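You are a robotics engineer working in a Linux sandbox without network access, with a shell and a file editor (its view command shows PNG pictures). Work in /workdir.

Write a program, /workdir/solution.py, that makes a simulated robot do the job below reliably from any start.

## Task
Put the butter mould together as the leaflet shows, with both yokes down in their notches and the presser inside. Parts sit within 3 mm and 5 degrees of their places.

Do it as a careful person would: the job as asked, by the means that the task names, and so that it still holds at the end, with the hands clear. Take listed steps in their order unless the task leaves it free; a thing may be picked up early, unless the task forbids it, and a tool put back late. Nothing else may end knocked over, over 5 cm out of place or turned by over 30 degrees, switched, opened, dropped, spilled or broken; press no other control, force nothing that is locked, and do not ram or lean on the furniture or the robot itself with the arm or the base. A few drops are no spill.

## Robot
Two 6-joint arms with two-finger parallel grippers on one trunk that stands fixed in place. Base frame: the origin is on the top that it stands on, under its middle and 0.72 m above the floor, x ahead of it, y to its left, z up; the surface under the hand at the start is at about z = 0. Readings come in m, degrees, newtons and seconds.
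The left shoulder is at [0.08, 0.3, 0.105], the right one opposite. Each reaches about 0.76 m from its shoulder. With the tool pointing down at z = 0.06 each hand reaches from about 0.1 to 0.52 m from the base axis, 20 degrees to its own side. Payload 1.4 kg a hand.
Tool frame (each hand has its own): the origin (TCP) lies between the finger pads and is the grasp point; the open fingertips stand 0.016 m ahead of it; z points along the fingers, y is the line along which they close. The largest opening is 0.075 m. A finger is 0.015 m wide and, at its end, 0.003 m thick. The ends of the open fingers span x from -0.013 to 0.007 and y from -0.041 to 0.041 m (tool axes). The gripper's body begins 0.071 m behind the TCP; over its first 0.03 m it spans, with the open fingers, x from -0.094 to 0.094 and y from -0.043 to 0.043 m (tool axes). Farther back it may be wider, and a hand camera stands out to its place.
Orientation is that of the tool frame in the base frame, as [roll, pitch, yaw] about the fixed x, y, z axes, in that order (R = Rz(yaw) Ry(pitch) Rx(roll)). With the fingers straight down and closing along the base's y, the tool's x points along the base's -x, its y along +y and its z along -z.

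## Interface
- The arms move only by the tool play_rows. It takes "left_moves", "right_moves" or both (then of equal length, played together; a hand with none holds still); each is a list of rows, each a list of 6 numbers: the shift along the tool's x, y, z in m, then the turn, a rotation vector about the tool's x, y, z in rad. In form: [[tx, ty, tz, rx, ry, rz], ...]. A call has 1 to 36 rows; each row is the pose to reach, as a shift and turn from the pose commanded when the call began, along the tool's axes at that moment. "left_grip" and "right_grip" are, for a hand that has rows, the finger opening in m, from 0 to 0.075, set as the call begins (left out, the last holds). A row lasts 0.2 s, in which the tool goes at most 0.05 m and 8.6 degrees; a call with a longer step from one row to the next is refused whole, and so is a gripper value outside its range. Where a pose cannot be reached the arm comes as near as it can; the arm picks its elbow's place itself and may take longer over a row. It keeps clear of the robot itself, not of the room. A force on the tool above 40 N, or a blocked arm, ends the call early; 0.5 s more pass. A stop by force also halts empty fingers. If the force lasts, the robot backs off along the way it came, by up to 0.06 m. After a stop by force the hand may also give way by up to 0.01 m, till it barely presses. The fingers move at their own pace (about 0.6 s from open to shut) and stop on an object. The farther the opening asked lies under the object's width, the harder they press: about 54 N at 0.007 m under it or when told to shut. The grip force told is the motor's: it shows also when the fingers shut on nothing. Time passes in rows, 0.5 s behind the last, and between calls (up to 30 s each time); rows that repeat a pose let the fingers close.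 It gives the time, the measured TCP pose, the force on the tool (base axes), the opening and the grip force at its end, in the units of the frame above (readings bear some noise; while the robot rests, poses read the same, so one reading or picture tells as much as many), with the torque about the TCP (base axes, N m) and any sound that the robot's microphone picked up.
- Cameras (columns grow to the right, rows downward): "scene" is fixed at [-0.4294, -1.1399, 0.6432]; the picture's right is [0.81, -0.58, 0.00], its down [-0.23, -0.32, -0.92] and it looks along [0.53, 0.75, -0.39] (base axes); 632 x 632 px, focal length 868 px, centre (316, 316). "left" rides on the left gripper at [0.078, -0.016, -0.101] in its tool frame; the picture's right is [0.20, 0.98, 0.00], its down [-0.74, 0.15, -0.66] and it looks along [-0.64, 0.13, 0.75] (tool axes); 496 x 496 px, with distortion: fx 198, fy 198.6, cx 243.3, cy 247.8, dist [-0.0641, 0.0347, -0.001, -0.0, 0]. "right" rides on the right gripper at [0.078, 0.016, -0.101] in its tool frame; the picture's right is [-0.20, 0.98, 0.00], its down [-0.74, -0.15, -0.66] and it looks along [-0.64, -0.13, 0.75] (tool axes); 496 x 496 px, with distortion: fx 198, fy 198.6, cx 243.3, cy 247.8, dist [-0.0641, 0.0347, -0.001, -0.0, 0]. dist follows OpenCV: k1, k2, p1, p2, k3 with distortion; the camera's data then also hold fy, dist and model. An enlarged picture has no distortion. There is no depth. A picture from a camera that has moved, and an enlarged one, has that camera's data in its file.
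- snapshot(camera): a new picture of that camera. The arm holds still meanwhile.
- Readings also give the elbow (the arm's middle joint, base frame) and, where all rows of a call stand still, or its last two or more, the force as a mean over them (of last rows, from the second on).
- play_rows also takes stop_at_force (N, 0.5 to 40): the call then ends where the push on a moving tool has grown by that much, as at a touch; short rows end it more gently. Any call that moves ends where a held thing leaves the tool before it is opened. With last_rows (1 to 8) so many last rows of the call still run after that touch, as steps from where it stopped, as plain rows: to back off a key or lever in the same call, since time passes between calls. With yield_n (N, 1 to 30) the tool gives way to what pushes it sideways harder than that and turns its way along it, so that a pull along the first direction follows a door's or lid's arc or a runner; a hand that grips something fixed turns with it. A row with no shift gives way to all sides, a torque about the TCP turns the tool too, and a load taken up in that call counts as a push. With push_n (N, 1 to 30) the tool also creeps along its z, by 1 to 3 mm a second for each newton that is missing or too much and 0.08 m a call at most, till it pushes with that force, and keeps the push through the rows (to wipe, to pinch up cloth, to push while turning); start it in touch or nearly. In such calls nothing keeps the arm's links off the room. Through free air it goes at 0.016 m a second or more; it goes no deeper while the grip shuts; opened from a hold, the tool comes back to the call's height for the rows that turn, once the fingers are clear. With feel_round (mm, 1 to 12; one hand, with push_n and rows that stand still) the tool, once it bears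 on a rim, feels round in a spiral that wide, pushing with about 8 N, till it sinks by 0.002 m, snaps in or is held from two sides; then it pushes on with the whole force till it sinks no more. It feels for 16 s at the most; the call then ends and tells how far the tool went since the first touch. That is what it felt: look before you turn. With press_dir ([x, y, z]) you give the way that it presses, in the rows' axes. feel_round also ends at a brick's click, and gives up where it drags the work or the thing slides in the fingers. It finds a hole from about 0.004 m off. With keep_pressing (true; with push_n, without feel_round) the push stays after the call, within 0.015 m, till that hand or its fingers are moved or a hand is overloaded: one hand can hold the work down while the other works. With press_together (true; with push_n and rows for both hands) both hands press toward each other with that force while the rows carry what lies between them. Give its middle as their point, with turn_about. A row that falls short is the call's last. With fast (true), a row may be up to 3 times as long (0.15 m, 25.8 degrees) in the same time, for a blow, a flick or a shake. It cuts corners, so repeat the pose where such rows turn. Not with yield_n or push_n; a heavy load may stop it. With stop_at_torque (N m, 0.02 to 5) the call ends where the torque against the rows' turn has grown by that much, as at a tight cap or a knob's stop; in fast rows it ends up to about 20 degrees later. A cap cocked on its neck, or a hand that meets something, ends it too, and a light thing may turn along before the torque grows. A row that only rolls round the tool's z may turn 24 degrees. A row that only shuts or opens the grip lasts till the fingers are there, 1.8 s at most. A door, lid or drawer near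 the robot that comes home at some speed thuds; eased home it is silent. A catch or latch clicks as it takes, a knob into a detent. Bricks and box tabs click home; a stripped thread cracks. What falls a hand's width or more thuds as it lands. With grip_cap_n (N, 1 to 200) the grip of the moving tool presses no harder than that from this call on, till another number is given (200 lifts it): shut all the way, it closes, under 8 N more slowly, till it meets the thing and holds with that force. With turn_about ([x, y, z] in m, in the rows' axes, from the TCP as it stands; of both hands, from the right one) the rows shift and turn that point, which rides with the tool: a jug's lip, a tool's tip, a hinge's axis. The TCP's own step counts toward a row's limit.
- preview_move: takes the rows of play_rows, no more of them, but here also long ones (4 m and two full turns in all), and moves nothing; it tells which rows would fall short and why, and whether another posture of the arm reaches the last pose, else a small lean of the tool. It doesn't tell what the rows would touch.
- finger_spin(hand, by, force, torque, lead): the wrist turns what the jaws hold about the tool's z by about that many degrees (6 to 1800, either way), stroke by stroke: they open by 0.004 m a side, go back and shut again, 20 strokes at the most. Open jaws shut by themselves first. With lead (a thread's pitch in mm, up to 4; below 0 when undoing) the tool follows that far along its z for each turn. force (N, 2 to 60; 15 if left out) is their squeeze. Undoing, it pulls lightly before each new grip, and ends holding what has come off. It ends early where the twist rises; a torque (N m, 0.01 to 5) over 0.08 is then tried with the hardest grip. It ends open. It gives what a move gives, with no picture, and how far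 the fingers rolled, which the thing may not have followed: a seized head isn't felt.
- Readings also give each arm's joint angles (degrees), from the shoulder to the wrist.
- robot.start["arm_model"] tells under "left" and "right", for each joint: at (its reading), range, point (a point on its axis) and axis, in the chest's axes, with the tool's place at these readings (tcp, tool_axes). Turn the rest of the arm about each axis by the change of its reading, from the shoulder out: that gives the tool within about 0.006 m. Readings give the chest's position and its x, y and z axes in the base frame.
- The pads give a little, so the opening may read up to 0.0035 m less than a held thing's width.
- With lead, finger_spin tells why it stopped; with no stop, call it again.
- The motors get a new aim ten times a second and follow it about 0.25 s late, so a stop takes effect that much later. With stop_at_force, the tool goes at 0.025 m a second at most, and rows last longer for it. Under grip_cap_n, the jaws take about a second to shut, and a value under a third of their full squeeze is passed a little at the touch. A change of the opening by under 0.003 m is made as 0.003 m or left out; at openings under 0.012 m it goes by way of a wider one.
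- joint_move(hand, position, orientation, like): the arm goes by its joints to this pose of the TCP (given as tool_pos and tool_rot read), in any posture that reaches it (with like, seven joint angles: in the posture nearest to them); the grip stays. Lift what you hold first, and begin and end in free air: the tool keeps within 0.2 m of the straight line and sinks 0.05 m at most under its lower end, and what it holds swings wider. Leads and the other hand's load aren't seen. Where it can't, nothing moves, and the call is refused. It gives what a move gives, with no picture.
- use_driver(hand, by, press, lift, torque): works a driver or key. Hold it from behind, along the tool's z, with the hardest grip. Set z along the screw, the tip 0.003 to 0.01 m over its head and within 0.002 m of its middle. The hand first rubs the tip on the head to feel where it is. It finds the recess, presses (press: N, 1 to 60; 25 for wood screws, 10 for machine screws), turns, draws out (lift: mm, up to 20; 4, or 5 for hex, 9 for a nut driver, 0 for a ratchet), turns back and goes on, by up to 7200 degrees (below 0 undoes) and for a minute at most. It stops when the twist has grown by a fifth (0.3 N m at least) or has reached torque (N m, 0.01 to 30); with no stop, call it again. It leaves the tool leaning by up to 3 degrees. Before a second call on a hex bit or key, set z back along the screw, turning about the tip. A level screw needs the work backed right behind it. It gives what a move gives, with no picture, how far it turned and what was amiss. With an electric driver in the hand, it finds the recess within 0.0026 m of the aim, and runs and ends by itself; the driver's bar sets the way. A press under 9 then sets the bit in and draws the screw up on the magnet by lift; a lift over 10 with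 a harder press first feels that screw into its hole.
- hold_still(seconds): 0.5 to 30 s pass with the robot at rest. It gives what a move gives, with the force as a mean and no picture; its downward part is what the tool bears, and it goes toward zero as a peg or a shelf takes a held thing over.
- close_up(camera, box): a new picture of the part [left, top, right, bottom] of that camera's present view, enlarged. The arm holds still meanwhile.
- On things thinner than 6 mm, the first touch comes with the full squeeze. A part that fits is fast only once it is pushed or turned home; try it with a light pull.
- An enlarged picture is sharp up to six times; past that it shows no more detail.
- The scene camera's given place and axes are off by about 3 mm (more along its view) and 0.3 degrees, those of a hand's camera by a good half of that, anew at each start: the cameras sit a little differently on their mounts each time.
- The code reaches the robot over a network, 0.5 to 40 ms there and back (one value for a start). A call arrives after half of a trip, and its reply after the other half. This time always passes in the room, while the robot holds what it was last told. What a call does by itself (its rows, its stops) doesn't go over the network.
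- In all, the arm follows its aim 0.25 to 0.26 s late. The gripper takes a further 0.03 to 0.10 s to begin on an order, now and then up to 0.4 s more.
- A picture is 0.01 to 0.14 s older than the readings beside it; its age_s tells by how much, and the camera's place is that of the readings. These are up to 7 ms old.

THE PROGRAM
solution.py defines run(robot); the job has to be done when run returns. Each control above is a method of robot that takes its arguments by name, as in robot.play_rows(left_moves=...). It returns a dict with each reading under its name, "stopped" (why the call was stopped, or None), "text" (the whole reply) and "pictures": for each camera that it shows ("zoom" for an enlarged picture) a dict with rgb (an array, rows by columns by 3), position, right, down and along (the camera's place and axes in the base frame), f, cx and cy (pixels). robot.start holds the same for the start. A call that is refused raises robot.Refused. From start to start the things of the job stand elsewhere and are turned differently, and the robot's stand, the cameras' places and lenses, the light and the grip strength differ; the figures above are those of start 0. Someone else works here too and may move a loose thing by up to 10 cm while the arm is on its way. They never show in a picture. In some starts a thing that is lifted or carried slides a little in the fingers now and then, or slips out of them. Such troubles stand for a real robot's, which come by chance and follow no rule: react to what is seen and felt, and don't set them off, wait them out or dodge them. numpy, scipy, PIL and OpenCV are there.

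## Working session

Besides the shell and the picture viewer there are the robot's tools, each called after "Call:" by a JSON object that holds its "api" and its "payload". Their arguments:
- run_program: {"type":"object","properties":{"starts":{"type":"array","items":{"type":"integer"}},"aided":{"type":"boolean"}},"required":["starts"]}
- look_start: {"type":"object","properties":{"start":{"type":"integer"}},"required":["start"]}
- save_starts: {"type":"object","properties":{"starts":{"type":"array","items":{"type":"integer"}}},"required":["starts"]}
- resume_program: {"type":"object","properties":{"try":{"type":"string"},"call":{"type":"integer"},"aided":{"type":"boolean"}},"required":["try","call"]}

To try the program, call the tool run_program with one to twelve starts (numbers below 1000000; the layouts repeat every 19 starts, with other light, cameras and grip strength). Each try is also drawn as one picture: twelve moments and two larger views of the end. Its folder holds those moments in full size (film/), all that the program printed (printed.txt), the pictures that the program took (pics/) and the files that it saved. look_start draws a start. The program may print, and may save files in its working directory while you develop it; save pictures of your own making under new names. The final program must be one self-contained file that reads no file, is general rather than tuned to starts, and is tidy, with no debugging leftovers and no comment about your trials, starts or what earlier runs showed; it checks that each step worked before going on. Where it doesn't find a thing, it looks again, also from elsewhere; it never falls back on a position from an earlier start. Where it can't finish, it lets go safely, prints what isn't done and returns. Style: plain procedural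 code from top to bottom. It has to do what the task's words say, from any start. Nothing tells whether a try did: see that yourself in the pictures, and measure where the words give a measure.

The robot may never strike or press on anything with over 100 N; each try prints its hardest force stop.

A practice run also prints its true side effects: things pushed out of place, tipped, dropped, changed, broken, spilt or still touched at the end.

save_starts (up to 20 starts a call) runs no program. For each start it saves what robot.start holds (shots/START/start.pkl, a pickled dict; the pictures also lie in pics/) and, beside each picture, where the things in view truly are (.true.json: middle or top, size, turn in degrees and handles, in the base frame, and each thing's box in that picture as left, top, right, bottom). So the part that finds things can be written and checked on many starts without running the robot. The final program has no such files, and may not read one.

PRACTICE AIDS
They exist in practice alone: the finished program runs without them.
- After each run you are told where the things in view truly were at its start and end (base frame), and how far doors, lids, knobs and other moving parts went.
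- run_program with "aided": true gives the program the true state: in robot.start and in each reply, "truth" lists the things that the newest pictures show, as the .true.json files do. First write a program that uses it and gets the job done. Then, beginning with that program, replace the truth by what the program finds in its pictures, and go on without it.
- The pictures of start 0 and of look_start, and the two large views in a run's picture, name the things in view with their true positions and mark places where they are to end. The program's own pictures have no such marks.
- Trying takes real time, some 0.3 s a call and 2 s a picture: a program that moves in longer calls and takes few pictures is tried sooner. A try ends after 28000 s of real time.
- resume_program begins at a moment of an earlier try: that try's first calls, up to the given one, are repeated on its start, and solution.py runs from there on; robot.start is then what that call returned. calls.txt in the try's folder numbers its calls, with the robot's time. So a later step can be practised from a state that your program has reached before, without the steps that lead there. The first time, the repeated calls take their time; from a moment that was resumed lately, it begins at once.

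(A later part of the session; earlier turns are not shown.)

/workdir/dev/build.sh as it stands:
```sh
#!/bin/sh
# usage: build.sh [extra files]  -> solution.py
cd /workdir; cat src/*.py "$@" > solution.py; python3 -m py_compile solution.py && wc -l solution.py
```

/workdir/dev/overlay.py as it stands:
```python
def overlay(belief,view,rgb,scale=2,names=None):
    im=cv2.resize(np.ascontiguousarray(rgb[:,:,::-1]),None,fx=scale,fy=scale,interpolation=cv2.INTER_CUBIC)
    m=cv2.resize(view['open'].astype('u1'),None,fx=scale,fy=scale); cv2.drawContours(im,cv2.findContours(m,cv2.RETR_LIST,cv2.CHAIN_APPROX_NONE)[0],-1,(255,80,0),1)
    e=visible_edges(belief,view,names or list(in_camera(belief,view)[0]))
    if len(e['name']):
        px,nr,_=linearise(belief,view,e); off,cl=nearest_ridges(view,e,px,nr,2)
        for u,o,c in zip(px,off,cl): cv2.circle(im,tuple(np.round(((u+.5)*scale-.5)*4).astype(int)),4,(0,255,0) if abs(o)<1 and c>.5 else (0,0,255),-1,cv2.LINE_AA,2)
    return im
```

```bash
cd /workdir; cat src/d_plan.py src/e_job.py
```

```text
# --------------------------------------------------------------- obstacles

CELL = 0.01
FAR_BENCH = np.arange(0.45, 0.85, CELL), np.arange(-0.85, 0.85, CELL)
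CLUTTER_HEIGHT = 0.16
SAFE_HEIGHT = 0.105


def note_bench(state, view):
    """Note which cells of the bench's far part a view shows bare, and which covered by something unknown."""
    belief = state["belief"]
    pixels = project(view, moved(from_world(belief, view), corners([*FAR_BENCH, [0]])))
    known = cv2.dilate(explained(belief, view).astype(np.uint8), np.ones((9, 9), np.uint8)) > 0
    shown = lookup(view["open"] & ~known, pixels)
    bright, red = lookup(view["tones"], pixels).T
    bare = (np.abs(red) < 0.17) & (bright < 0.3)
    state["bare"] = state["bare"] | shown & bare
    state["covered"] = state["covered"] | shown & ~bare
    blocked = (state["covered"] & ~state["bare"]).reshape(len(FAR_BENCH[0]), -1).astype(np.uint8)
    blocked = cv2.morphologyEx(blocked, cv2.MORPH_OPEN, np.ones((3, 3), np.uint8))
    blocked[-1] = 1
    state["free"] = distance_transform_edt(1 - blocked) * CELL


def obstacles(state, arm, but):
    """Boxes, as pose and half sizes, for the things and the robot's own posts."""
    posts = [(at(z=250), [60, 60, 250]), (arm["foot"] @ at(z=-50), [50, 50, 60])]
    posts += [(other["foot"] @ at(z=150), [75, 75, 260]) for other in state["arms"].values() if other is not arm]
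    boxes = [(pose, np.array(half) * MM) for pose, half in posts]
    for name, pose in standing(state["belief"]).items():
        if name not in but:
            for box in shape_of(name)["hull"]:
                boxes.append((pose @ at(*box.mean(1) / MM), np.ptp(box, axis=1) / 2 + 8 * MM * (name == "leaflet")))
    return boxes


def distances(state, boxes, points):
    """How far points are from the nearest box or unknown thing."""
    flat = points.reshape(-1, 3)
    cells = (flat[:, [1, 0]] - [FAR_BENCH[1][0], FAR_BENCH[0][0]]) / CELL
    aside = lookup(state["free"], cells) + (FAR_BENCH[0][0] - flat[:, 0]).clip(0) - 15 * MM
    nearest = np.hypot(aside.clip(0), (flat[:, 2] - CLUTTER_HEIGHT).clip(0))
    flat = flat.astype(np.float32).T
    for pose, half in boxes:
        local = inv(pose).astype(np.float32)
        beyond = np.abs(local[:3, :3] @ flat + local[:3, 3:]) - half[:, None].astype(np.float32)
        nearest = np.minimum(nearest, norm(beyond.clip(0), axis=0) + beyond.max(0).clip(None, 0))
    return nearest.reshape(points.shape[:-1])


def clearance(state, arm, q, opening, load=None, but=()):
    """At each of these joint readings, the gap between the arm, with any points that it carries, and the room."""
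    points, radii = arm_balls(arm, q + state["belief"]["offset"][arm["hand"]], opening)
    if load is not None:
        points = np.concatenate([points, moved(true_tool(state["belief"], arm, q), load)], -2)
        radii = np.r_[radii, np.zeros(len(load))]
    return (np.minimum(distances(state, obstacles(state, arm, but), points), points[..., 2]) - radii).min(-1)


def load_points(state, arm):
    name = arm["load"]
    return moved(state["belief"]["pose"][name], shape_of(name)["skin"]) if name else None


# ------------------------------------------------------------------ travel

def lifted(arm, q):
    """Joint angles with the tool above its pose at q, nearer to the shoulder or not."""
    tool = tool_at(arm, q)
    inward = (arm["foot"] - tool)[:2, 3]
    shifts = [at(*inward / norm(inward) * back, up) for up in (0, 30, 60, 100, 150) for back in (0, 40, 90) if up >= back / 2]
    options = joints_for(arm, np.array(shifts) @ tool).clip(JOINT_LOW + 2 * DEG, JOINT_HIGH - 2 * DEG)
    return [q, *options[np.isfinite(options).all(1)][1:]]


def lowest(state, arm, q):
    """The height of the lowest point of the hand and of what it holds."""
    points = FINGER if arm["load"] is None else np.vstack([FINGER, load_points(state, arm)])
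    return moved(true_tool(state["belief"], arm, q), points)[..., 2].min()


def route(state, arm, goal, opening):
    """The joint angles through which the arm best gets to a goal: clear of everything, and high if it can."""
    load = load_points(state, arm)

    def gaps(a, b):
        line = np.vstack([a, stepped(arm, [a, b], 0.35)])
        return clearance(state, arm, line, opening, load)

    def leads_out(end, via):
        line = gaps(end, via)
        return line.min() > min(line[0] - 2 * MM, 15 * MM)

    def best_of(paths):
        best, best_worth = None, 0
        for path in paths:
            legs = list(zip(path[:-1], path[1:]))
            too_low = 0.1 * max(SAFE_HEIGHT - min(lowest(state, arm, np.linspace(a, b, 5)) for a, b in legs), 0)
            if min(clearance(state, arm, np.array(path), opening, load).min(), 35 * MM) - too_low > best_worth:
                gap = min(35 * MM, *(gaps(a, b).min() for a, b in legs))
                if gap > 6 * MM and gap - too_low > best_worth:
                    best, best_worth = [*path, goal], gap - too_low
        return best

    starts, ends = ([via for via in lifted(arm, end) if leads_out(end, via)] for end in (arm["q"], goal))
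    pairs = sorted(itertools.product(starts, ends), key=lambda pair: norm(pair[0] - arm["q"]) + norm(pair[1] - goal))
    detours = ((a, ((a + b) / 2 + state["rng"].normal(size=6) * 15 * DEG).clip(JOINT_LOW, JOINT_HIGH), b)
               for a, b in itertools.islice(itertools.cycle(pairs), 300))
    path = best_of(pairs) or best_of(detours)
    if not path:
        raise Setback(f"the {arm['hand']} arm has no clear way")
    return path


# ------------------------------------------------------------------ grasps
# For each of a part's axes along which the fingers can close: its thickness there,
# and the opening that they come and go with. A side that lies flat is too wide for
# them, and is taken by the horn beside a notch.

JAWS = {"side": {0: (6.5, 14.5), 1: (12, 30)}, "end": {0: (66.8, 75), 1: (10, 28)},
        "yoke": {1: (14, 30), 2: (38, 54)}, "presser": {0: (26, 46), 1: (26, 46)}}
RISE = {"side": 60, "end": 60, "yoke": 40, "presser": 52}
# How a fallen part lies, with what is to come up pointing along x, and the point over which the fingertips end.
FALLEN = {"side": [(turn(y=90) @ turn(z=90), (88.75 * s, 0, 75.5)) for s in BOTH],
          "end": [(turn(y=90) @ turn(z=90), (0, 0, 48))],
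          "yoke": [(turn(x=90), (46, 0, 19)), (turn(x=-90), (46, 0, 19)), (turn(x=180), (20, 0, 0))],
          "presser": [(turn(y=103) @ turn(z=90), (0, 0, 81)), (turn(y=120), (0, 0, 81))]}


def jaws(kind, hold):
    return np.multiply(JAWS[kind][np.abs(hold[:3, 1]).argmax()], MM)


def grasps(kind):
    """Poses of the tool in a part's frame that keep the rest of the hand off it, and what each costs."""
    spins = range(0, 360, 20) if kind == "presser" else (0, 180)
    shifts = {"side": (0, -25, 25), "end": (0, -7, 7), "yoke": (0,), "presser": (0,)}[kind]
    poses, costs = [], []
    for about, shift, tilt in itertools.product(spins, shifts, range(-40, 41, 8)):
        tip = 16 * np.cos(tilt * DEG) + 4 * abs(np.sin(tilt * DEG))
        height = {"side": 52, "end": 54, "yoke": 28 + tip, "presser": 86}[kind]
        poses.append(at(shift, 0, height) @ turn(y=180 + tilt, z=about))
        costs.append(0.5 * (shift != 0))
    for (rotation, point), way, about, tilt, gap in itertools.product(
            FALLEN[kind], (0, 180), (0, 180), (0, 12, 24, 31, 38), (2, 4.5)):
        tips = at(z=gap + 8 * np.sin(tilt * DEG)) @ turn(y=180 + tilt) @ turn(z=about)
        poses.append(turn(z=way) @ inv(laid(kind, rotation, point)) @ tips @ at(1, 0, -16))
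        costs.append(gap)
    poses, hull, balls = np.array(poses), SHAPES[kind]["hull"], LINK_BALLS[3]
    beyond = np.abs(moved(poses, balls[:, :3])[:, :, None] - hull.mean(2)) - np.ptp(hull, axis=2) / 2
    clear = (norm(beyond.clip(0), axis=3).min(2) - balls[:, 3]).min(1) > 8 * MM
    return poses[clear], np.array(costs)[clear]


def slant_costs(stance, holds, limit=75):
    """What the hand's slant costs in each of these grasps on a part that stands like this on the bench."""
    tools, balls = stance @ holds, LINK_BALLS[3]
    slant = np.arccos(-tools[:, 2, 2].clip(-1, 1)) / DEG
    lowest = (moved(tools, balls[:, :3])[..., 2] - balls[:, 3]).min(1)
    return np.where((slant < limit) & (lowest > 5 * MM), (slant / 35) ** 2, np.inf)


def reach_cost(state, arm, tools, room=3 * DEG):
    """For paths of tool poses: their joint readings and a cost that grows toward the limits of reach."""
    q = motor_joints(state["belief"], arm, tools)
    spare = np.nan_to_num(np.minimum(q - JOINT_LOW, JOINT_HIGH - q), nan=-1).min((-1, -2))
    stretch = np.nan_to_num((55 - q[..., 2].min(-1) / DEG).clip(0) / 15)
    return q, np.where(spare > room, 3 * DEG / spare.clip(DEG) + stretch ** 2, np.inf)


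def path_cost(state, arm, tools, openings, but=(), room=3 * DEG):
    """The cost of reach and of narrow gaps for paths of tool poses; infinite where one cannot be taken."""
    q, cost = reach_cost(state, arm, tools, room)
    for i in np.flatnonzero(np.isfinite(cost)):
        gap = clearance(state, arm, q[i], np.resize(openings, len(q))[i], but=but).min()
        cost[i] += 4 * MM / gap if gap > room / DEG * MM / 2 else np.inf
    return cost


def approach(kind, poses):
    """Paths that come down on these poses, or lead off them, at right angles to their y."""
    up = [0, 0, 1] - poses[..., :3, 1] * poses[..., 2, 1, None]
    paths = np.repeat(poses[..., None, :, :], 4, -3)
    paths[..., :3, 3] += RISE[kind] * MM * np.c_[[1, 0.66, 0.33, 0]] * up[..., None, :]
    return paths


def taking_cost(state, arm, name, pose, holds):
    """For each grasp, the cost of coming down on a part at this pose."""
    kind, tools = kind_of(name), pose @ holds
    cost = np.where(tools[:, 2, 2] < -0.3, 0, np.inf)
    usable = np.isfinite(cost)
    if usable.any():
        cost[usable] = path_cost(state, arm, approach(kind, tools[usable]), [jaws(kind, hold)[1] for hold in holds[usable]], [name])
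    return cost


# -------------------------------------------------------------- ways to fit
# The fits are closer than the arm is exact. So each part comes in askew and
# off to one side, and is then drawn against what it has to lie along. A way has
# a point of the part, the mirrorings that it allows, and that point's steps
# from its place: x, y, z, turns about x, y, z, newtons pressed down, and rows.

EITHER_END = [(1, 1), (-1, 1)]
ANY_CORNER = list(itertools.product(BOTH, BOTH))
WAYS = {
    # A lower corner dips into the groove and is drawn to the groove's wall and end.
    "side": ((92, 6, 0), ANY_CORNER, [
        (-5, -4, 22, -6, 2.5, 0, 0, 0), (-5, -4, 11, -6, 2.5, 0, 0, 4), (-5, -4, 8, -6, 2.5, 0, 2, 3),
        (-4, 9, 7, -6, 2.5, 0, 2, 6), (-2, 7, 4, -1, 2.5, 0, 1.5, 5), (13, 2, 4, 0, 2, 0, 0.5, 7),
        (11, 1, 2, 0, 0, 0, 2, 4)]),
    # One edge enters its housing askew and is the hinge for the other; the sides give way and close on it.
    "end": ((33.4, -5, 0), EITHER_END, [
        (-4, 5, 88, 0, 0, 45, 0, 0), (-4, 5, 63, 0, 0, 45, 0, 6), (1.5, 5, 63, 0, 0, 45, 0, 3),
        (1.5, 2.5, 63, 0, 0, 30, 0, 4), (1.5, -0.5, 63, 0, 0, 20, 0, 3), (1.5, -3, 63, 0, 0, 3, 0, 6),
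        (0, -3, 61, 0, 0, 2, 0, 3), (0, -2, 58, 0, 0, -3, 0, 7), (0, 0, 54, 0, 0, 0, 0, 4)]),
    # One leg hooks behind a side, the other follows, and the bar slides along the sides into the notches.
    "yoke": ((42.5, 0, 0), EITHER_END, [
        (6, -6, 43, 0, 11, 0, 0, 0), (6, -6, 22, 0, 11, 0, 0, 6), (-2.5, -6, 22, 0, 11, 0, 0, 4),
        (-1.5, -6, 18, 0, 0, 0, 0, 5), (0, -6, 8, -6, 0, 0, 2, 6), (0, 6, 6, -6, 0, 0, 2, 8)]),
    # A corner dips into the mould and is drawn into the mould's corner.
    "presser": ((54, 29, 0), ANY_CORNER, [
        (-6, -6, 80, -9, 5, 0, 0, 0), (-6, -6, 61, -9, 5, 0, 1, 6), (3, 3, 60, -9, 5, 0, 1, 4),
        (2, 2, 54, 0, 0, 0, 1, 6), (0, 0, 44, 0, 0, 0, 0, 3)]),
}


def way_of(kind, mirror, every_row=False):
    """The poses of a part in the frame of its place along its mirrored way, and the forces that press it down."""
    point, _, steps = WAYS[kind]
    sx, sy = mirror
    point = at(*np.multiply(point, (sx, sy, 1)))
    steps = np.array(steps) * (sx, sy, 1, sy, sx, sx * sy, 1, 1)
    if every_row:
        steps = np.vstack([np.linspace(a, b, int(b[7]) + 1)[1:] for a, b in zip(steps[:-1], steps[1:])])
    return np.array([point @ at(*step[:3]) @ turn(*step[3:6]) @ inv(point) for step in steps]), steps[:, 6]


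def seated(state, kind):
    return [name for name, on in state["belief"]["on"].items() if on == "base" and kind_of(name) == kind]


def free_seats(state, kind):
    """The places in the base's frame that are still empty for this kind."""
    taken = [state["belief"]["pose"][name] for name in seated(state, kind)]
    return [seat for seat in SEATS[kind] if all(norm((seat - pose)[:2, 3]) > 0.02 for pose in taken)]


def fitting_costs(state, arm, name, holds, room=3 * DEG):
    """The choices of place, way round and mirroring for a part, and the cost of each with each grasp."""
    kind, base = kind_of(name), state["belief"]["pose"]["base"]
    choices = list(itertools.product(free_seats(state, kind), SAME[kind], WAYS[kind][1]))
    beside = [name] + (["end 1", "end 2"] if kind == "yoke" else [])
    costs = np.tile(slant_costs(at(z=50), holds, 50), (len(choices), 1))
    usable = np.isfinite(costs[0])
    for cost, (seat, same, mirror) in zip(costs, choices if usable.any() else ()):
        poses = np.concatenate([base @ seat @ way_of(kind, mirror)[0], approach(kind, base @ seat)]) @ same
        cost[usable] += path_cost(state, arm, poses @ holds[usable, None], (JAWS[kind][1][0] + 4) * MM, beside, room)
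    return choices, costs


def resting_spots(state, arm, name, stance):
    """Poses on the bench, with room around them, at which a part can wait like this for a new grasp."""
    spots = corners([np.arange(140, 520, 20), np.arange(-520, 521, 26), np.arange(0, 360, 20)])
    poses = np.array([at(x, y) for x, y, _ in spots]) @ spin(2, spots[:, 2] * DEG)
    x, y, _ = moved(stance, shape_of(name)["skin"]).T
    outline = corners([np.linspace(x.min(), x.max(), 6), np.linspace(y.min(), y.max(), 3), [0.015]])
    return poses[distances(state, obstacles(state, arm, [name]), moved(poses, outline)).min(1) > 30 * MM] @ stance


def spot_for(state, name, spots, down, up):
    """The cost, the grasp's index and the spot with which a part is best set down and taken anew.

    down and up list the grasps for these two steps, each as its cost, arm, pose and index.
    """
    def cheapest(options):
        options = sorted(options, key=lambda option: option[0])[:14]
        table = np.array([cost + reach_cost(state, arm, approach(kind_of(name), spots @ hold)[:, [0, -1]])[1]
                          for cost, arm, hold, _ in options])
        return table.min(0), [options[i] for i in table.argmin(0)]

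    (down_cost, down), (up_cost, up) = cheapest(down), cheapest(up)
    total = down_cost + up_cost + norm((spots - state["belief"]["pose"]["base"])[:, :2, 3], axis=1)
    total += state["setbacks"] * state["rng"].random(len(spots))
    best = np.inf, None, None
    for i in np.argsort(total)[:150]:
        if total[i] < best[0]:
            cost = sum(cost + taking_cost(state, arm, name, spots[i], hold[None])[0] for cost, arm, hold, _ in (down[i], up[i]))
            best = min(best, (cost, down[i][3], spots[i]), key=lambda option: option[0])
    return best


def best_spot(state, arm, name, holds, costs, onward):
    """Where to set down a part, held in one of these grasps: upright if it can be, or else so that it can be got upright.

    onward gives for each hand the cost of fitting with each of the kind's grasps. Gives cost, grasp's index and pose.
    """
    usual, own = grasps(kind_of(name))
    best = np.inf, None, None
    for level, stances in enumerate(STANCES[kind_of(name)]):
        for stance in stances:
            down = [(cost + 20 * level, arm, holds[i], i) for i, cost in enumerate(costs + slant_costs(stance, holds)) if np.isfinite(cost)]
            up = [(cost, state["arms"][hand], usual[i], i) for hand in onward
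                  for i, cost in enumerate(onward[hand] + slant_costs(stance, usual)) if np.isfinite(cost)]
            spots = resting_spots(state, arm, name, stance) if down and up else []
            if len(spots):
                best = min(best, spot_for(state, name, spots, down, up), key=lambda option: option[0])
        if np.isfinite(best[0]):
            break
        onward = dict.fromkeys(HANDS, own + np.min([slant_costs(stance, usual) for stance in stances], 0))
    return best


def onward_costs(state, name):
    """For each hand, the cost of fitting a part with each of its kind's grasps."""
    holds, costs = grasps(kind_of(name))
    return {hand: costs + fitting_costs(state, arm, name, holds)[1].min(0) for hand, arm in state["arms"].items()}


def choose_grasp(state, names):
    """The part, arm and grasp to go on with: one that allows fitting at once, or else standing the part nearer."""
    holds, own = grasps(kind_of(names[0]))
    direct, detours = [], []
    onward = {name: onward_costs(state, name) for name in names}
    taking = {(name, hand): taking_cost(state, arm, name, state["belief"]["pose"][name], holds)
              + [state["tried"].count((name, hand, index)) for index in range(len(holds))]
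              for name in names for hand, arm in state["arms"].items()}
    for (name, hand), cost in taking.items():
        cost = cost + onward[name][hand]
        direct.append((cost.min(), name, hand, cost.argmin()))
    if min(direct)[0] > 6:
        for (name, hand), cost in taking.items():
            cost, index, _ = best_spot(state, state["arms"][hand], name, holds, cost + own, onward[name])
            detours.append((cost + 3, name, hand, index or 0))
    cost, name, hand, index = min(direct + detours)
    if not np.isfinite(cost):
        state["lost"].update(names)
        raise Setback(f"no grasp found for {' or '.join(names)}")
    state["tried"].append((name, hand, index))
    return name, state["arms"][hand], holds[index]


# ------------------------------------------------------------------ survey

SOUGHT = ("base", "side rack", "end rack", "leaflet", "presser", "yoke 1", "yoke 2")
STATIONS = ([("scene", 0)] + [(hand, outward) for hand in HANDS for outward in (-50, -15, 25)]
            + [(hand, outward) for hand in HANDS for outward in (-70, -32, 5, 50)])


def raised_joints(arm, outward):
    """The hand high above the bench, swung out to its own side by this many degrees."""
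    return np.array([outward * np.sign(arm["foot"][1, 3]), -5, 92, 82, 0, 0]) * DEG


def travel(state, arm, goal, opening=None):
    if not np.isfinite(goal).all():
        raise Setback(f"the {arm['hand']} arm does not reach")
    path = route(state, arm, goal, max(arm["width"], opening or 0))
    glide(state, arm, path, 0.55 if arm["load"] else 0.8, opening)


def swing(state, arm, outward):
    goal = raised_joints(arm, outward)
    if norm(arm["q"] - goal) < 10 * DEG:
        return
    if state["surveyed"]:
        travel(state, arm, goal)
    else:
        glide(state, arm, [np.r_[arm["q"][0], goal[1:]], goal], 0.8)


def parking(lens, arm):
    """The outward swing, well out of the way, at which the arm hides least of the bench from the scene camera."""
    sights = corners([np.linspace(0.15, 0.5, 8), np.linspace(-0.55, 0.35, 19), [0.03]]) - lens["position"]
    sights /= norm(sights, axis=1, keepdims=True)

    def hidden(outward):
        middles, radii = arm_balls(arm, raised_joints(arm, outward), 0.05)
        return (norm(np.cross(sights[:, None], middles - lens["position"]), axis=2) < radii).any(1).mean()

    return min((70, 85, 100, 110), key=lambda outward: hidden(outward) + outward / 2000)


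def park(state, but=None):
    for hand, arm in state["arms"].items():
        if hand != but:
            swing(state, arm, parking(state["lenses"]["scene"], arm))


def visit(state, camera, outward):
    park(state, camera)
    if camera in HANDS:
        swing(state, state["arms"][camera], outward + state["setbacks"] * state["rng"].uniform(-2, 2))
    return look(state, camera)


def survey(state):
    """Look over the bench afresh, from the scene camera and from both hands, till the hands have seen all its things."""
    state.update(belief=new_belief(state["arms"]), lost=set(SOUGHT), trusted={"scene"}, bare=False, covered=False)
    unseen = set(SOUGHT) - {"leaflet"}
    for count, (camera, outward) in enumerate(STATIONS, 1):
        view = visit(state, camera, outward)
        if camera in state["trusted"] - {"scene"}:
            unseen -= view["confirms"]
            note_bench(state, view)
        for name in unseen & view["denies"] & (state["lost"] | set(FIXED)):
            forget(state["belief"], name)
            state["lost"].add(name)
        if camera not in state["trusted"] or "leaflet" in state["lost"]:
            look(state, "scene")
        if count >= 7 and not unseen and "leaflet" not in state["lost"] and state["trusted"] >= set(HANDS):
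            state["surveyed"] = True
            return
    raise Setback("the things on the bench were not all found")


def overlook(state, spot):
    """Look down on a spot from one of the sides that a hand can get to."""
    tools = np.array([at(*spot[:2] / MM, 190) @ turn(y=180 + tilt, z=about) @ at(back) for about, tilt, back in
                      itertools.product(range(0, 360, 30), (-15, 0, 15), (-20, 50))])
    costs = {hand: path_cost(state, arm, tools[:, None], 0.075) + 2 * state["rng"].random(len(tools))
             for hand, arm in state["arms"].items()}
    hand = min(HANDS, key=lambda hand: costs[hand].min())
    if not np.isfinite(costs[hand].min()):
        return look(state, "scene", spot)
    park(state, hand)
    travel(state, state["arms"][hand], motor_joints(state["belief"], state["arms"][hand], tools[costs[hand].argmin()]))
    return look(state, hand)


def seek(state, name):
    """Look for a thing from above where it was last and from all around, till a view bears out where it is."""
    for station in [None, STATIONS[0], None, None, *STATIONS[1:7], None, *STATIONS[7:], None]:
        view = visit(state, *station) if station and name in state["lost"] else overlook(state, state["near"][name])
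        if name in view["confirms"]:
            return
    raise Setback(f"{name} is not found")
```

```bash
cd /workdir; cat src/f_steps.py; cat dev/debug.py dev/x_recover.py dev/lg.sh
```

```text
# ------------------------------------------------- taking and setting down

def slide(state, arm, tools, pace=0.15):
    """Move slowly through these poses of the tool, as far as they are in reach."""
    path = motor_joints(state["belief"], arm, np.array(tools))
    glide(state, arm, [arm["q"], *path[np.isfinite(path).all(1)].clip(JOINT_LOW, JOINT_HIGH)], pace)


def rise(state, arm, height):
    tool = true_tool(state["belief"], arm, arm["q"])
    slide(state, arm, [at(z=height * share) @ tool for share in (0.2, 0.4, 0.7, 1)], 0.2)


def withdraw(state, arm):
    """Take the hand, with what it holds, straight up out of whatever it is in."""
    height = SAFE_HEIGHT - lowest(state, arm, arm["q"])
    if height > 5 * MM:
        relax(state, arm)
        rise(state, arm, height / MM)


def expect(state, arm, names):
    """Look with the hand's camera, if need be also with the scene's, and make sure that these things have not gone."""
    before = standing(state["belief"])
    view = look(state, arm["hand"])
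    seen = set(view["confirms"])
    if not seen >= set(names):
        seen |= look(state, "scene", true_tool(state["belief"], arm, arm["q"])[:3, 3])["confirms"]
    now = standing(state["belief"])
    for name in names:
        if name in now and norm((now[name] - before[name])[:3, 3]) > 20 * MM:
            raise Setback(f"{name} has been moved")
        if name not in seen:
            raise Setback(f"{name} is not seen where it should be")
    return view


def check_lie(state, view, name):
    """Make sure that a part lies the way that is believed; if not, put the belief right."""
    believed = match(state["belief"], view, [name], state["rng"])[1][name][1]
    for pose in look_alikes(name, state["belief"]["pose"][name]):
        turned = copy.deepcopy(state["belief"])
        turned["pose"][name] = pose
        if match(turned, view, [name], state["rng"])[1][name][1] > max(believed + 0.06, 0.75):
            put(state["belief"], name, pose, spread(2, 2, 2, 1, 1, 1))
            raise Setback(f"{name} faces the other way")
    if believed < 0.7 and search_tumbled(state, view, name):
        raise Setback(f"{name} lies in another way")


def pick(state, arm, name, hold):
    """Take a part in this grasp and lift it."""
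    kind = kind_of(name)
    arm["thickness"], arm["opening"] = jaws(kind, hold)

    def tools():
        return approach(kind, state["belief"]["pose"][name] @ hold)

    up = inv(tools()[-1])[:3, 2]
    upright = spin(1, np.arctan2(up[0], up[2]))

    park(state, arm["hand"])
    travel(state, arm, motor_joints(state["belief"], arm, tools()[0]), arm["opening"])
    check_lie(state, expect(state, arm, [name]), name)
    settle(state, arm, tools()[0], upright, (2, 2, 6, 1, 2, 1))
    if arm["opening"] - arm["thickness"] < 12 * MM:
        slide(state, arm, tools()[1:3])
        expect(state, arm, [name])
        settle(state, arm, tools()[2], upright, (1, 0.8, 2, 1, 2, 1))
        slide(state, arm, tools()[3:], 0.08)
    else:
        slide(state, arm, tools()[1:])
    if name in look(state, arm["hand"])["denies"]:
        raise Setback(f"{name} is not between the fingers")
    settle(state, arm, tools()[-1], upright, (2, 0.8, 1.5, 0.7, 1.5, 0.7))
    relax(state, arm)
    set_fingers(state, arm, 0)
    if not holds(arm):
        set_fingers(state, arm, arm["opening"])
        raise Setback(f"the fingers did not close on {name}")
    pose = inv(true_tool(state["belief"], arm, arm["q"])) @ state["belief"]["pose"][name]
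    put(state["belief"], name, pose, spread(1.2, 1.5, 1.5, 0.6, 0.8, 0.6, inv(pose)), arm["hand"])
    arm["load"], arm["tried"] = name, []
    rise(state, arm, 40)
    expect(state, arm, [name])


def take_as_seated(state, name, seat):
    """Believe a part to sit in this place on the base, with the play that it has there."""
    state["seat"][name] = seat
    put(state["belief"], name, seat, spread(0.3, 0.3, 0.2, 2.5 if kind_of(name) == "side" else 0.4, 0.1, 0.2), "base")


def let_go(state, arm, seat=None):
    """Open the hand on a part that stands on the bench or in this place on the base, and rise clear of it."""
    name, belief = arm["load"], state["belief"]
    relax(state, arm)
    if seat is None:
        pose = squared(name, held_pose(state, arm))
        put(belief, name, pose, lying_spread(pose, 3, 3))
    else:
        take_as_seated(state, name, seat)
    arm["load"] = None
    set_fingers(state, arm, arm["opening"])
    rise(state, arm, RISE[kind_of(name)])
    state["lost"].add(name)
    state["near"][name] = standing(belief)[name][:3, 3]
    look(state, arm["hand"])
    look(state, "scene", state["near"][name])


def stand_down(state, arm, onward):
    """Set the part in the hand down on the bench, where one of the onward grasps can take it."""
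    name = arm["load"]
    spot = best_spot(state, arm, name, inv(state["belief"]["pose"][name])[None], [0], onward)[2]
    if spot is None:
        raise Setback(f"there is no room to set {name} down")

    def tools():
        return approach(kind_of(name), spot @ inv(state["belief"]["pose"][name]))

    travel(state, arm, motor_joints(state["belief"], arm, tools()[1]))
    expect(state, arm, [name])
    slide(state, arm, [tools()[2], at(z=8) @ tools()[3]])
    settle(state, arm, at(z=8) @ tools()[3], state["belief"]["pose"][name] @ inv(spot) @ at(*spot[:2, 3] / MM), (5, 5, 4, 0.7, 0.7, 4))
    slide(state, arm, [at(z=-6) @ tools()[3]], 0.07)
    let_go(state, arm)


# ----------------------------------------------------------------- fitting

def seat_error(pose, seat):
    """How far a part in the base's frame is from a place: mm at its middle, and degrees."""
    middle = at(z=30)
    error = twist_of(inv(seat @ middle) @ pose @ middle)
    return error[:3] / MM, error[3:] / DEG


def lead_along(state, arm, poses, forces):
    """Lead the part in the hand through these poses in the robot's frame, pressing it down with these forces."""
    held = state["belief"]["pose"][arm["load"]]
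    path = motor_joints(state["belief"], arm, poses @ inv(held))
    if not np.isfinite(path).all():
        raise Setback(f"the {arm['hand']} arm does not reach")
    play(state, arm, leading(arm, path + [force * pressing(arm, q, held) for q, force in zip(path, forces)]))


def look_at_fit(state, arm):
    """Look at the mould after the part in the hand has been pushing against it."""
    belief = state["belief"]
    widen(belief, "base", lying_spread(belief["pose"]["base"], 4, 2))
    for side in seated(state, "side"):
        take_as_seated(state, side, state["seat"][side])
    look(state, arm["hand"])
    look(state, "scene", held_pose(state, arm)[:3, 3])


def leans(state, seat):
    """How many degrees the sides lean outward: the one ahead of a place across the mould, and the one behind it."""
    poses = [inv(seat) @ state["belief"]["pose"][side] for side in seated(state, "side")]
    ahead, behind = sorted(poses, key=lambda pose: -pose[0, 3])
    return ahead[0, 2] / DEG, -behind[0, 2] / DEG


def find_housings(state, arm, seat):
    """Wag each edge of the end in the hand along its side, midway between the two, till both have closed on it."""
    aside = 0
    for sweep in (3, 3, 4, 4, 5, 5, None):
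        look_at_fit(state, arm)
        ahead, behind = leans(state, seat)
        if ahead + behind < 1.3:
            return
        if sweep is None:
            raise Setback(f"{arm['load']} has not found both housings")
        # A side that leans as far as it can is wedged in its groove, and tells nothing of where the middle is.
        aside = np.clip(aside - 0.5 * (ahead * (ahead < 4.3) - behind * (behind < 4.3)), -2.5, 2.5)
        wagging = [at(aside + s * 33.4, 0, 52) @ turn(z=sweep * np.sin(phase)) @ at(-s * 33.4)
                   for s in BOTH for phase in np.linspace(0, 2 * np.pi, 17)[1:]]
        lead_along(state, arm, state["belief"]["pose"]["base"] @ seat @ wagging, np.zeros(len(wagging)))


def press_home(state, arm, floor):
    """Lower the part in the hand straight down from where it is, and rock it gently at the bottom."""
    for _ in range(6):
        top = held_pose(state, arm)[2, 3]
        if top < floor + 8 * MM:
            break
        heights = np.linspace(top, max(top - 20 * MM, floor + 3 * MM), 7)[1:]
        lead_along(state, arm, np.array([levelled(held_pose(state, arm), z) for z in heights]), np.linspace(0, 1, 6))
        if held_pose(state, arm)[2, 3] > top - 2 * MM:
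            break
    pose = held_pose(state, arm)
    rocking = [turn(1.5 * np.sin(a), 1.5 * np.sin(a + 1.6) * (0 < a < 6)) for a in np.linspace(0, 2 * np.pi, 9)]
    lead_along(state, arm, levelled(pose, max(floor, pose[2, 3] - 8 * MM)) @ rocking, np.linspace(3, 8, 9))
    relax(state, arm)


def fit(state, arm, seat, same, mirror):
    """Lead the part in the hand along its way into its place, and make sure that it is down in it."""
    name = arm["load"]
    kind = kind_of(name)
    start = seat @ way_of(kind, mirror)[0][0] @ same
    point = same @ at(*np.multiply(WAYS[kind][0], (*mirror, 1)))
    above = max(SAFE_HEIGHT - start[2, 3] - 10 * MM, 0) / MM

    def hovering(height=0):
        return at(z=height) @ state["belief"]["pose"]["base"] @ start @ inv(state["belief"]["pose"][name])

    travel(state, arm, motor_joints(state["belief"], arm, hovering(above)).clip(JOINT_LOW, JOINT_HIGH))
    if above:
        expect(state, arm, ["base", name])
        slide(state, arm, [hovering(above * share) for share in (0.7, 0.4, 0.2, 0)], 0.2)
    expect(state, arm, ["base", name])
    look(state, "scene", held_pose(state, arm)[:3, 3])
    for _ in range(3):
        before = arm["q"]
        error = settle(state, arm, hovering(), state["belief"]["pose"][name] @ point, (1.5, 1, 3, 1, 0.7, 0.4))
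        if norm(arm["q"] - before) < 1.5 * DEG:
            break
        expect(state, arm, ["base", name])
    if error > 3:
        raise Setback(f"{name} could not be lined up")
    poses, forces = way_of(kind, mirror, True)
    lead_along(state, arm, state["belief"]["pose"]["base"] @ seat @ poses @ same, forces)
    if kind == "end":
        find_housings(state, arm, seat @ same)
    press_home(state, arm, seat[2, 3])
    look_at_fit(state, arm)
    shift, lean = seat_error(inv(state["belief"]["pose"]["base"]) @ held_pose(state, arm), seat @ same)
    if "base" in state["lost"] or norm(shift[:2]) > 5 or abs(shift[2]) > 5 or abs(lean[1]) > 3:
        raise Setback(f"{name} did not go home")


def deliver(state, arm):
    """Put the part in the hand into its place, or else stand it down for a better grasp."""
    name = arm["load"]
    if len(arm["tried"]) < 4:
        choices, costs = fitting_costs(state, arm, name, inv(state["belief"]["pose"][name])[None], 1 * DEG)
        costs = costs[:, 0] + [2 * arm["tried"].count(index) for index in range(len(choices))]
        if kind_of(name) == "yoke":
            # The first leg draws its side upright; the second needs its side to be so already.
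            costs += [0.4 * max(leans(state, seat)[mirror[0] > 0], 0) for seat, _, mirror in choices]
        if np.isfinite(costs.min()):
            arm["tried"].append(costs.argmin())
            seat, same, mirror = choices[costs.argmin()]
            fit(state, arm, seat, same, mirror)
            let_go(state, arm, seat @ same)
            return
    stand_down(state, arm, onward_costs(state, name))


# ----------------------------------------------------------------- the job

def missing(state):
    """The parts that are not in their places, in the leaflet's order."""
    return [name for kind in SEATS for name in THINGS if kind_of(name) == kind and name not in seated(state, kind)]


def check_seated(state, name):
    """Look for a part that was not seen after it was let go; if no view shows it in its place, take it to be loose."""
    try:
        seek(state, name)
    except Setback:
        put(state["belief"], name, standing(state["belief"])[name], spread(2, 2, 5, 2, 2, 2))
        raise


def go_on(state):
    """Take the next step from how things stand. True when there is none left."""
    for arm in state["arms"].values():
        withdraw(state, arm)
    if not state["surveyed"]:
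        survey(state)
    names = missing(state)
    names = [name for name in names if kind_of(name) == kind_of(names[0])]
    busy = [arm for arm in state["arms"].values() if arm["load"]]
    unseen = [name for kind in SEATS for name in seated(state, kind) if name in state["lost"]]
    fallen = [name for name in THINGS if name not in state["belief"]["pose"]]
    if fallen or "base" in state["lost"]:
        seek(state, [*fallen, "base"][0])
    elif names and not busy and state["lost"] >= set(names):
        seek(state, names[0])
    elif unseen:
        check_seated(state, unseen[0])
    elif busy and busy[0]["load"] in names:
        deliver(state, busy[0])
    elif busy:
        stand_down(state, busy[0], onward_costs(state, busy[0]["load"]))
    elif names:
        name, arm, hold = choose_grasp(state, [name for name in names if name not in state["lost"]])
        pick(state, arm, name, hold)
    else:
        park(state)
        look(state, "scene", state["belief"]["pose"]["base"][:3, 3])
        return not missing(state) and "base" not in state["lost"]
    return False


def new_state(robot):
    arms = {hand: new_arm(robot.start, hand) for hand in HANDS}
    state = {"robot": robot, "arms": arms, "belief": new_belief(arms), "rng": np.random.default_rng(0),
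             "lenses": robot.start["pictures"], "surveyed": False, "near": {}, "seat": {}, "tried": [], "setbacks": 0}
    for arm in arms.values():
        anchor(state, arm)
    return state


def work(state):
    """Go on step by step, till all is done or setbacks keep coming without any gain."""
    fewest = len(THINGS)
    for _ in range(90):
        try:
            if go_on(state):
                return True
        except (Setback, state["robot"].Refused) as trouble:
            print(f"Setback: {trouble}")
            state["setbacks"] += 1
        if len(missing(state)) < fewest:
            fewest, state["setbacks"] = len(missing(state)), 0
        if state["setbacks"] > 7:
            break
    return False


def put_away(state, arm):
    """Stand what the hand holds on the bench; failing that, lower it where it is till it touches, and let go."""
    try:
        withdraw(state, arm)
        stand_down(state, arm, {arm["hand"]: grasps(kind_of(arm["load"]))[1]})
    except (Setback, state["robot"].Refused):
        if arm["load"]:
            press_home(state, arm, 0)
            let_go(state, arm)


def give_up(state):
    """Leave the bench safely, with empty hands."""
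    for arm in state["arms"].values():
        try:
            if arm["load"]:
                put_away(state, arm)
            withdraw(state, arm)
            park(state, *set(HANDS) - {arm["hand"]})
        except (Setback, state["robot"].Refused) as trouble:
            print(f"Setback: {trouble}")


def run(robot):
    state = new_state(robot)
    if work(state):
        print("The mould is put together.")
    else:
        give_up(state)
        print("Not done:", ", ".join(missing(state)) or "the last check of the mould")


# ===== development patch =====
import time as _time, pickle as _pickle, builtins as _b
np.set_printoptions(precision=1, suppress=True, linewidth=200)
exec(open('/workdir/dev/overlay.py').read())
_n = [0]; _calls = [0]
def log(*a):
    with open('log.txt', 'a') as f: _b.print(*a, file=f)
def print(*a):
    _b.print('[%d]' % _calls[0], *a); log('>>>', '[%d]' % _calls[0], *a)
class _Counted:
    def __init__(s, r): s.r = r; s.start = r.start; s.Refused = r.Refused; s.truth = None; s.places = {}
    def __getattr__(s, k):
        f = getattr(s.r, k)
        def g(**kw):
            _calls[0] += 1; r = f(**kw); s.reply = r
            if r.get('truth'): s.truth = r['truth']
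            odd = [l[:160] for l in r['text'].split('\n') if 'short' in l or 'thud' in l or 'sound' in l.lower()]
            if r.get('stopped') or odd: print('  !!', k, r.get('stopped'), odd[:2])
            return r
        return g
_new_state = new_state
def new_state(robot): return _new_state(_Counted(robot))
_update = update
def update(state, view):
    _pickle.dump(({k: v for k, v in state.items() if k in ('belief', 'rng', 'surveyed', 'arms', 'lost', 'trusted')}, view['camera'], _calls[0], state['robot'].truth), open('u%03d.pkl' % (_n[0] + 1), 'wb'))
    return _update(state, view)
_KIND = (('base', 'base'), ('side', 'side'), (' end', 'end'), ('yoke', 'yoke'), ('press', 'presser'))
def truth_errors(state):
    b = state['belief']; P = standing(b); out = []; E = []
    for a in state['arms'].values():
        if a['load']: P[a['load']] = held_pose(state, a)
    for t in state['robot'].truth or []:
        k = [k for key, k in _KIND if key in t['name']]
        if not k: continue
        c = [(moved(T, shape_of(n)['bounds'].mean(1)[None])[0] - t['centre'], n) for n, T in P.items() if kind_of(n) == k[0]]
        if c:
            e, n = min(c, key=lambda x: norm(x[0])); E.append((n, e, np.array(t['centre']), t['tilt']))
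    E = [x for x in E if x[0] not in state['lost']]
    if not E: return ''
    near = [e for n, e, c, _ in E if n == 'base' and norm(e) < .012] or [np.median([e for n, e, c, _ in E], 0)]
    for n, e, c, tilt in E:
        d = e - near[0] * [1, 1, 0]
        if b['on'][n] in HANDS: d = d @ P[n][:3, :3]
        if norm(d) > (.0025 if b['on'][n] else .009): out.append('%s%s' % (n.replace(' ', ''), (d * 1e3).round().astype(int)))
        bt = np.degrees(np.arccos(P[n][2, 2].clip(-1, 1)))
        if abs(tilt - bt) > 2 or tilt > 1 and b['on'][n] == 'base': out.append('%s-tilt%d/%d' % (n.replace(' ', ''), tilt, round(bt)))
    return ' ERR ' + ' '.join(out) if out else ''
_look = look
def look(state, camera, *a):
    t = _time.time(); view = _look(state, camera, *a); _n[0] += 1
    rgb = (view['colours'] - 12).clip(0, 255).astype('u1')
    cv2.imwrite('v%03d.jpg' % _n[0], overlay(state['belief'], view, rgb, 1.6 if rgb.shape[0] < 560 else 1.25))
    log('  look', _n[0], 'c%d' % _calls[0], camera, ' '.join('%s:%d/%.2f' % (k.replace(' ', ''), *v) for k, v in view['seen'].items() if v[0] > 15 and (v[1] < .6 or k == 'base' or state['belief']['on'].get(k) in HANDS)),
        'LOST %s' % sorted(state['lost']) if state['lost'] else '', truth_errors(state) if state['surveyed'] else '')
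    return view
def dump(state, name):
    _pickle.dump({k: v for k, v in state.items() if k != 'robot'}, open(name + '.pkl', 'wb'))
def undump(robot, path):
    state = _pickle.load(open(path, 'rb')); state['robot'] = _Counted(robot)
    state.setdefault('lost', set()); state.setdefault('near', {}); state.setdefault('tried', []); state.setdefault('setbacks', 0)
    for a in state['arms'].values(): a.setdefault('tried', [])
    return state
_seat = [None]
def rep(state, arm, tag):
    if not _seat[0] or not arm['load']: return
    seat, same, (sx, sy) = _seat[0]; p = at(*np.multiply(WAYS[kind_of(arm['load'])][0], (sx, sy, 1)))
    e = twist_of(inv(state['belief']['pose']['base'] @ seat @ p) @ held_pose(state, arm) @ same @ p) * (sx, sy, 1, sy, sx, sx * sy)
    log('     ', tag, e[:3] * 1e3, np.degrees(e[3:]), 'F', state['robot'].reply.get(arm['hand'] + '_wrist_force', ''))
_fit = fit
def fit(state, arm, seat, same, mirror):
    dump(state, 'fit%03d' % _calls[0]); log(' fit', arm['load'], 'call', _calls[0], arm['hand'], mirror, 'hold', inv(state['belief']['pose'][arm['load']])[:3, 3] * 1e3)
    _seat[0] = (seat, same, mirror); b0 = state['belief']['pose']['base']
    try: _fit(state, arm, seat, same, mirror)
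    finally:
        rep(state, arm, 'end')
        e = twist_of(inv(b0) @ state['belief']['pose']['base']); log('  base moved', e[:2] * 1e3, '%.1f' % np.degrees(e[5]), 'q', np.degrees(arm['q']).round())
        _seat[0] = None
_lead_along = lead_along
STEPWISE = False
def lead_along(state, arm, poses, forces):
    k = kind_of(arm['load'])
    if len(poses) == sum(s[7] for s in WAYS[k][2]) and np.ptp(poses[:, 2, 3]) > .005:
        rep(state, arm, 'hover')
        if STEPWISE:
            held = state["belief"]["pose"][arm["load"]]; i = 0
            path = motor_joints(state["belief"], arm, poses @ inv(held))
            aims = leading(arm, path + np.array([force * pressing(arm, q, held) for q, force in zip(path, forces)]))
            for st in WAYS[k][2][1:]:
                play(state, arm, aims[i:i + st[7]]); i += st[7]; rep(state, arm, st[:7])
            return
    _lead_along(state, arm, poses, forces); rep(state, arm, 'led')
def _timed(f):
    def g(*a, **k):
        t = _time.time(); r = f(*a, **k)
        if _time.time() - t > 3: log('  (%s %.1fs)' % (f.__name__, _time.time() - t))
        return r
    return g
choose_grasp = _timed(choose_grasp); route = _timed(route); best_spot = _timed(best_spot); search_upright = _timed(search_upright)
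_settle = settle
def settle(state, arm, tool, point, tol):
    r = _settle(state, arm, tool, point, tol)
    e = twist_of(inv(true_tool(state["belief"], arm, arm["q"]) @ point) @ tool @ point)
    if r > 1.5: log('  settle', e[:3] * 1e3, np.degrees(e[3:]))
    return r
_go_on = go_on
def go_on(state):
    dump(state, 'st%03d' % _calls[0]); return _go_on(state)
_pick = pick
def pick(state, arm, name, hold):
    log('TAKE', name, arm['hand'], 'call', _calls[0], hold[:3, 3] * 1e3, hold[:3, 2]); return _pick(state, arm, name, hold)
_stand_down = stand_down
def stand_down(state, arm, *a):
    log('STAND', arm['load'], 'call', _calls[0]); return _stand_down(state, arm, *a)
_leans = leans
def leans(state, seat):
    r = _leans(state, seat)
    if _seat[0]: log('      leans %.1f %.1f' % r)
    return r
_update2 = update
def update(state, view):
    before = dict(state['belief']['pose']); _update2(state, view)
    for n, p in before.items():
        d = twist_of(inv(p) @ state['belief']['pose'][n]) * [1e3, 1e3, 1e3, 57, 57, 57]
        if state['surveyed'] and (norm(d[:3]) > (2.8 if state['belief']['on'][n] else 7) or abs(d[4:]).max() > 3): log('   SHIFTED', n, 'held' if state['belief']['on'][n] in HANDS else '', d)
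_search = search_tumbled
def search_tumbled(state, view, name, *a):
    t = _time.time(); r = _search(state, view, name, *a)
    if r:
        p = state['belief']['pose'][name]; log('   FOUND', name, (p @ shape_of(name)['middle'])[:3, 3] * 1e3, 'up', p[2, :3] * 10, '%.1fs' % (_time.time() - t))
    else: log('   sought', name, 'near', state['near'][name] * 1e3, '%.1fs' % (_time.time() - t))
    return r


def run(robot):
    import glob as _g
    p = tool_reading(robot.start, 'left')[:3, 3], tool_reading(robot.start, 'right')[:3, 3]
    best = None
    for f in _g.glob('/workdir/runs/*/drop*.pkl'):
        s = _pickle.load(open(f, 'rb')); d = sum(norm(tool_at(s['arms'][h], s['arms'][h]['q'])[:3, 3] - x) for h, x in zip(HANDS, p))
        if best is None or d < best[0]: best = d, f
    print(best); state = undump(robot, best[1])
    names = [n for n in state['lost'] if n not in state['near']] or list(state['lost'])
    for n in names:
        if n in state['belief']['pose']: state['near'][n] = state['belief']['pose'][n][:3, 3]; forget(state['belief'], n)
    name = names[0]
    for step in range(14):
        try:
            for arm in state['arms'].values(): withdraw(state, arm)
            dump(state, 'st%03d' % _calls[0])
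            busy = [a for a in state['arms'].values() if a['load']]
            if name in state['lost'] or step == 0: seek(state, name)
            elif busy: stand_down(state, busy[0], onward_costs(state, name))
            elif state['belief']['pose'][name][2, 2] > 0.98: print('UPRIGHT'); break
            else:
                _, arm, hold = choose_grasp(state, [name]); pick(state, arm, name, hold)
        except (Setback, robot.Refused) as e:
            print('Setback', e); state['setbacks'] += 1
            if state['setbacks'] > 4: break
    for arm in state['arms'].values(): withdraw(state, arm)
    park(state); look(state, 'scene')
    for t in state['robot'].truth or []:
        if kind_of(name)[:5] in t['name'].split()[-1]: print(t['name'], t['centre'], t['tilt'])
#!/bin/sh
# lg.sh run : condensed log
grep -v " led \| hover " /workdir/runs/$1/log.txt | sed 's/ F .*//; s/ERR *$//' | awk '/^  look/ && !/ERR|LOST|SHIFT/ {next} {print}' | cut -c1-${2:-140}
```

```bash
cd /workdir; cp -r src dev/src_v5; dev/build.sh dev/debug.py
```

```text
2082 solution.py
```

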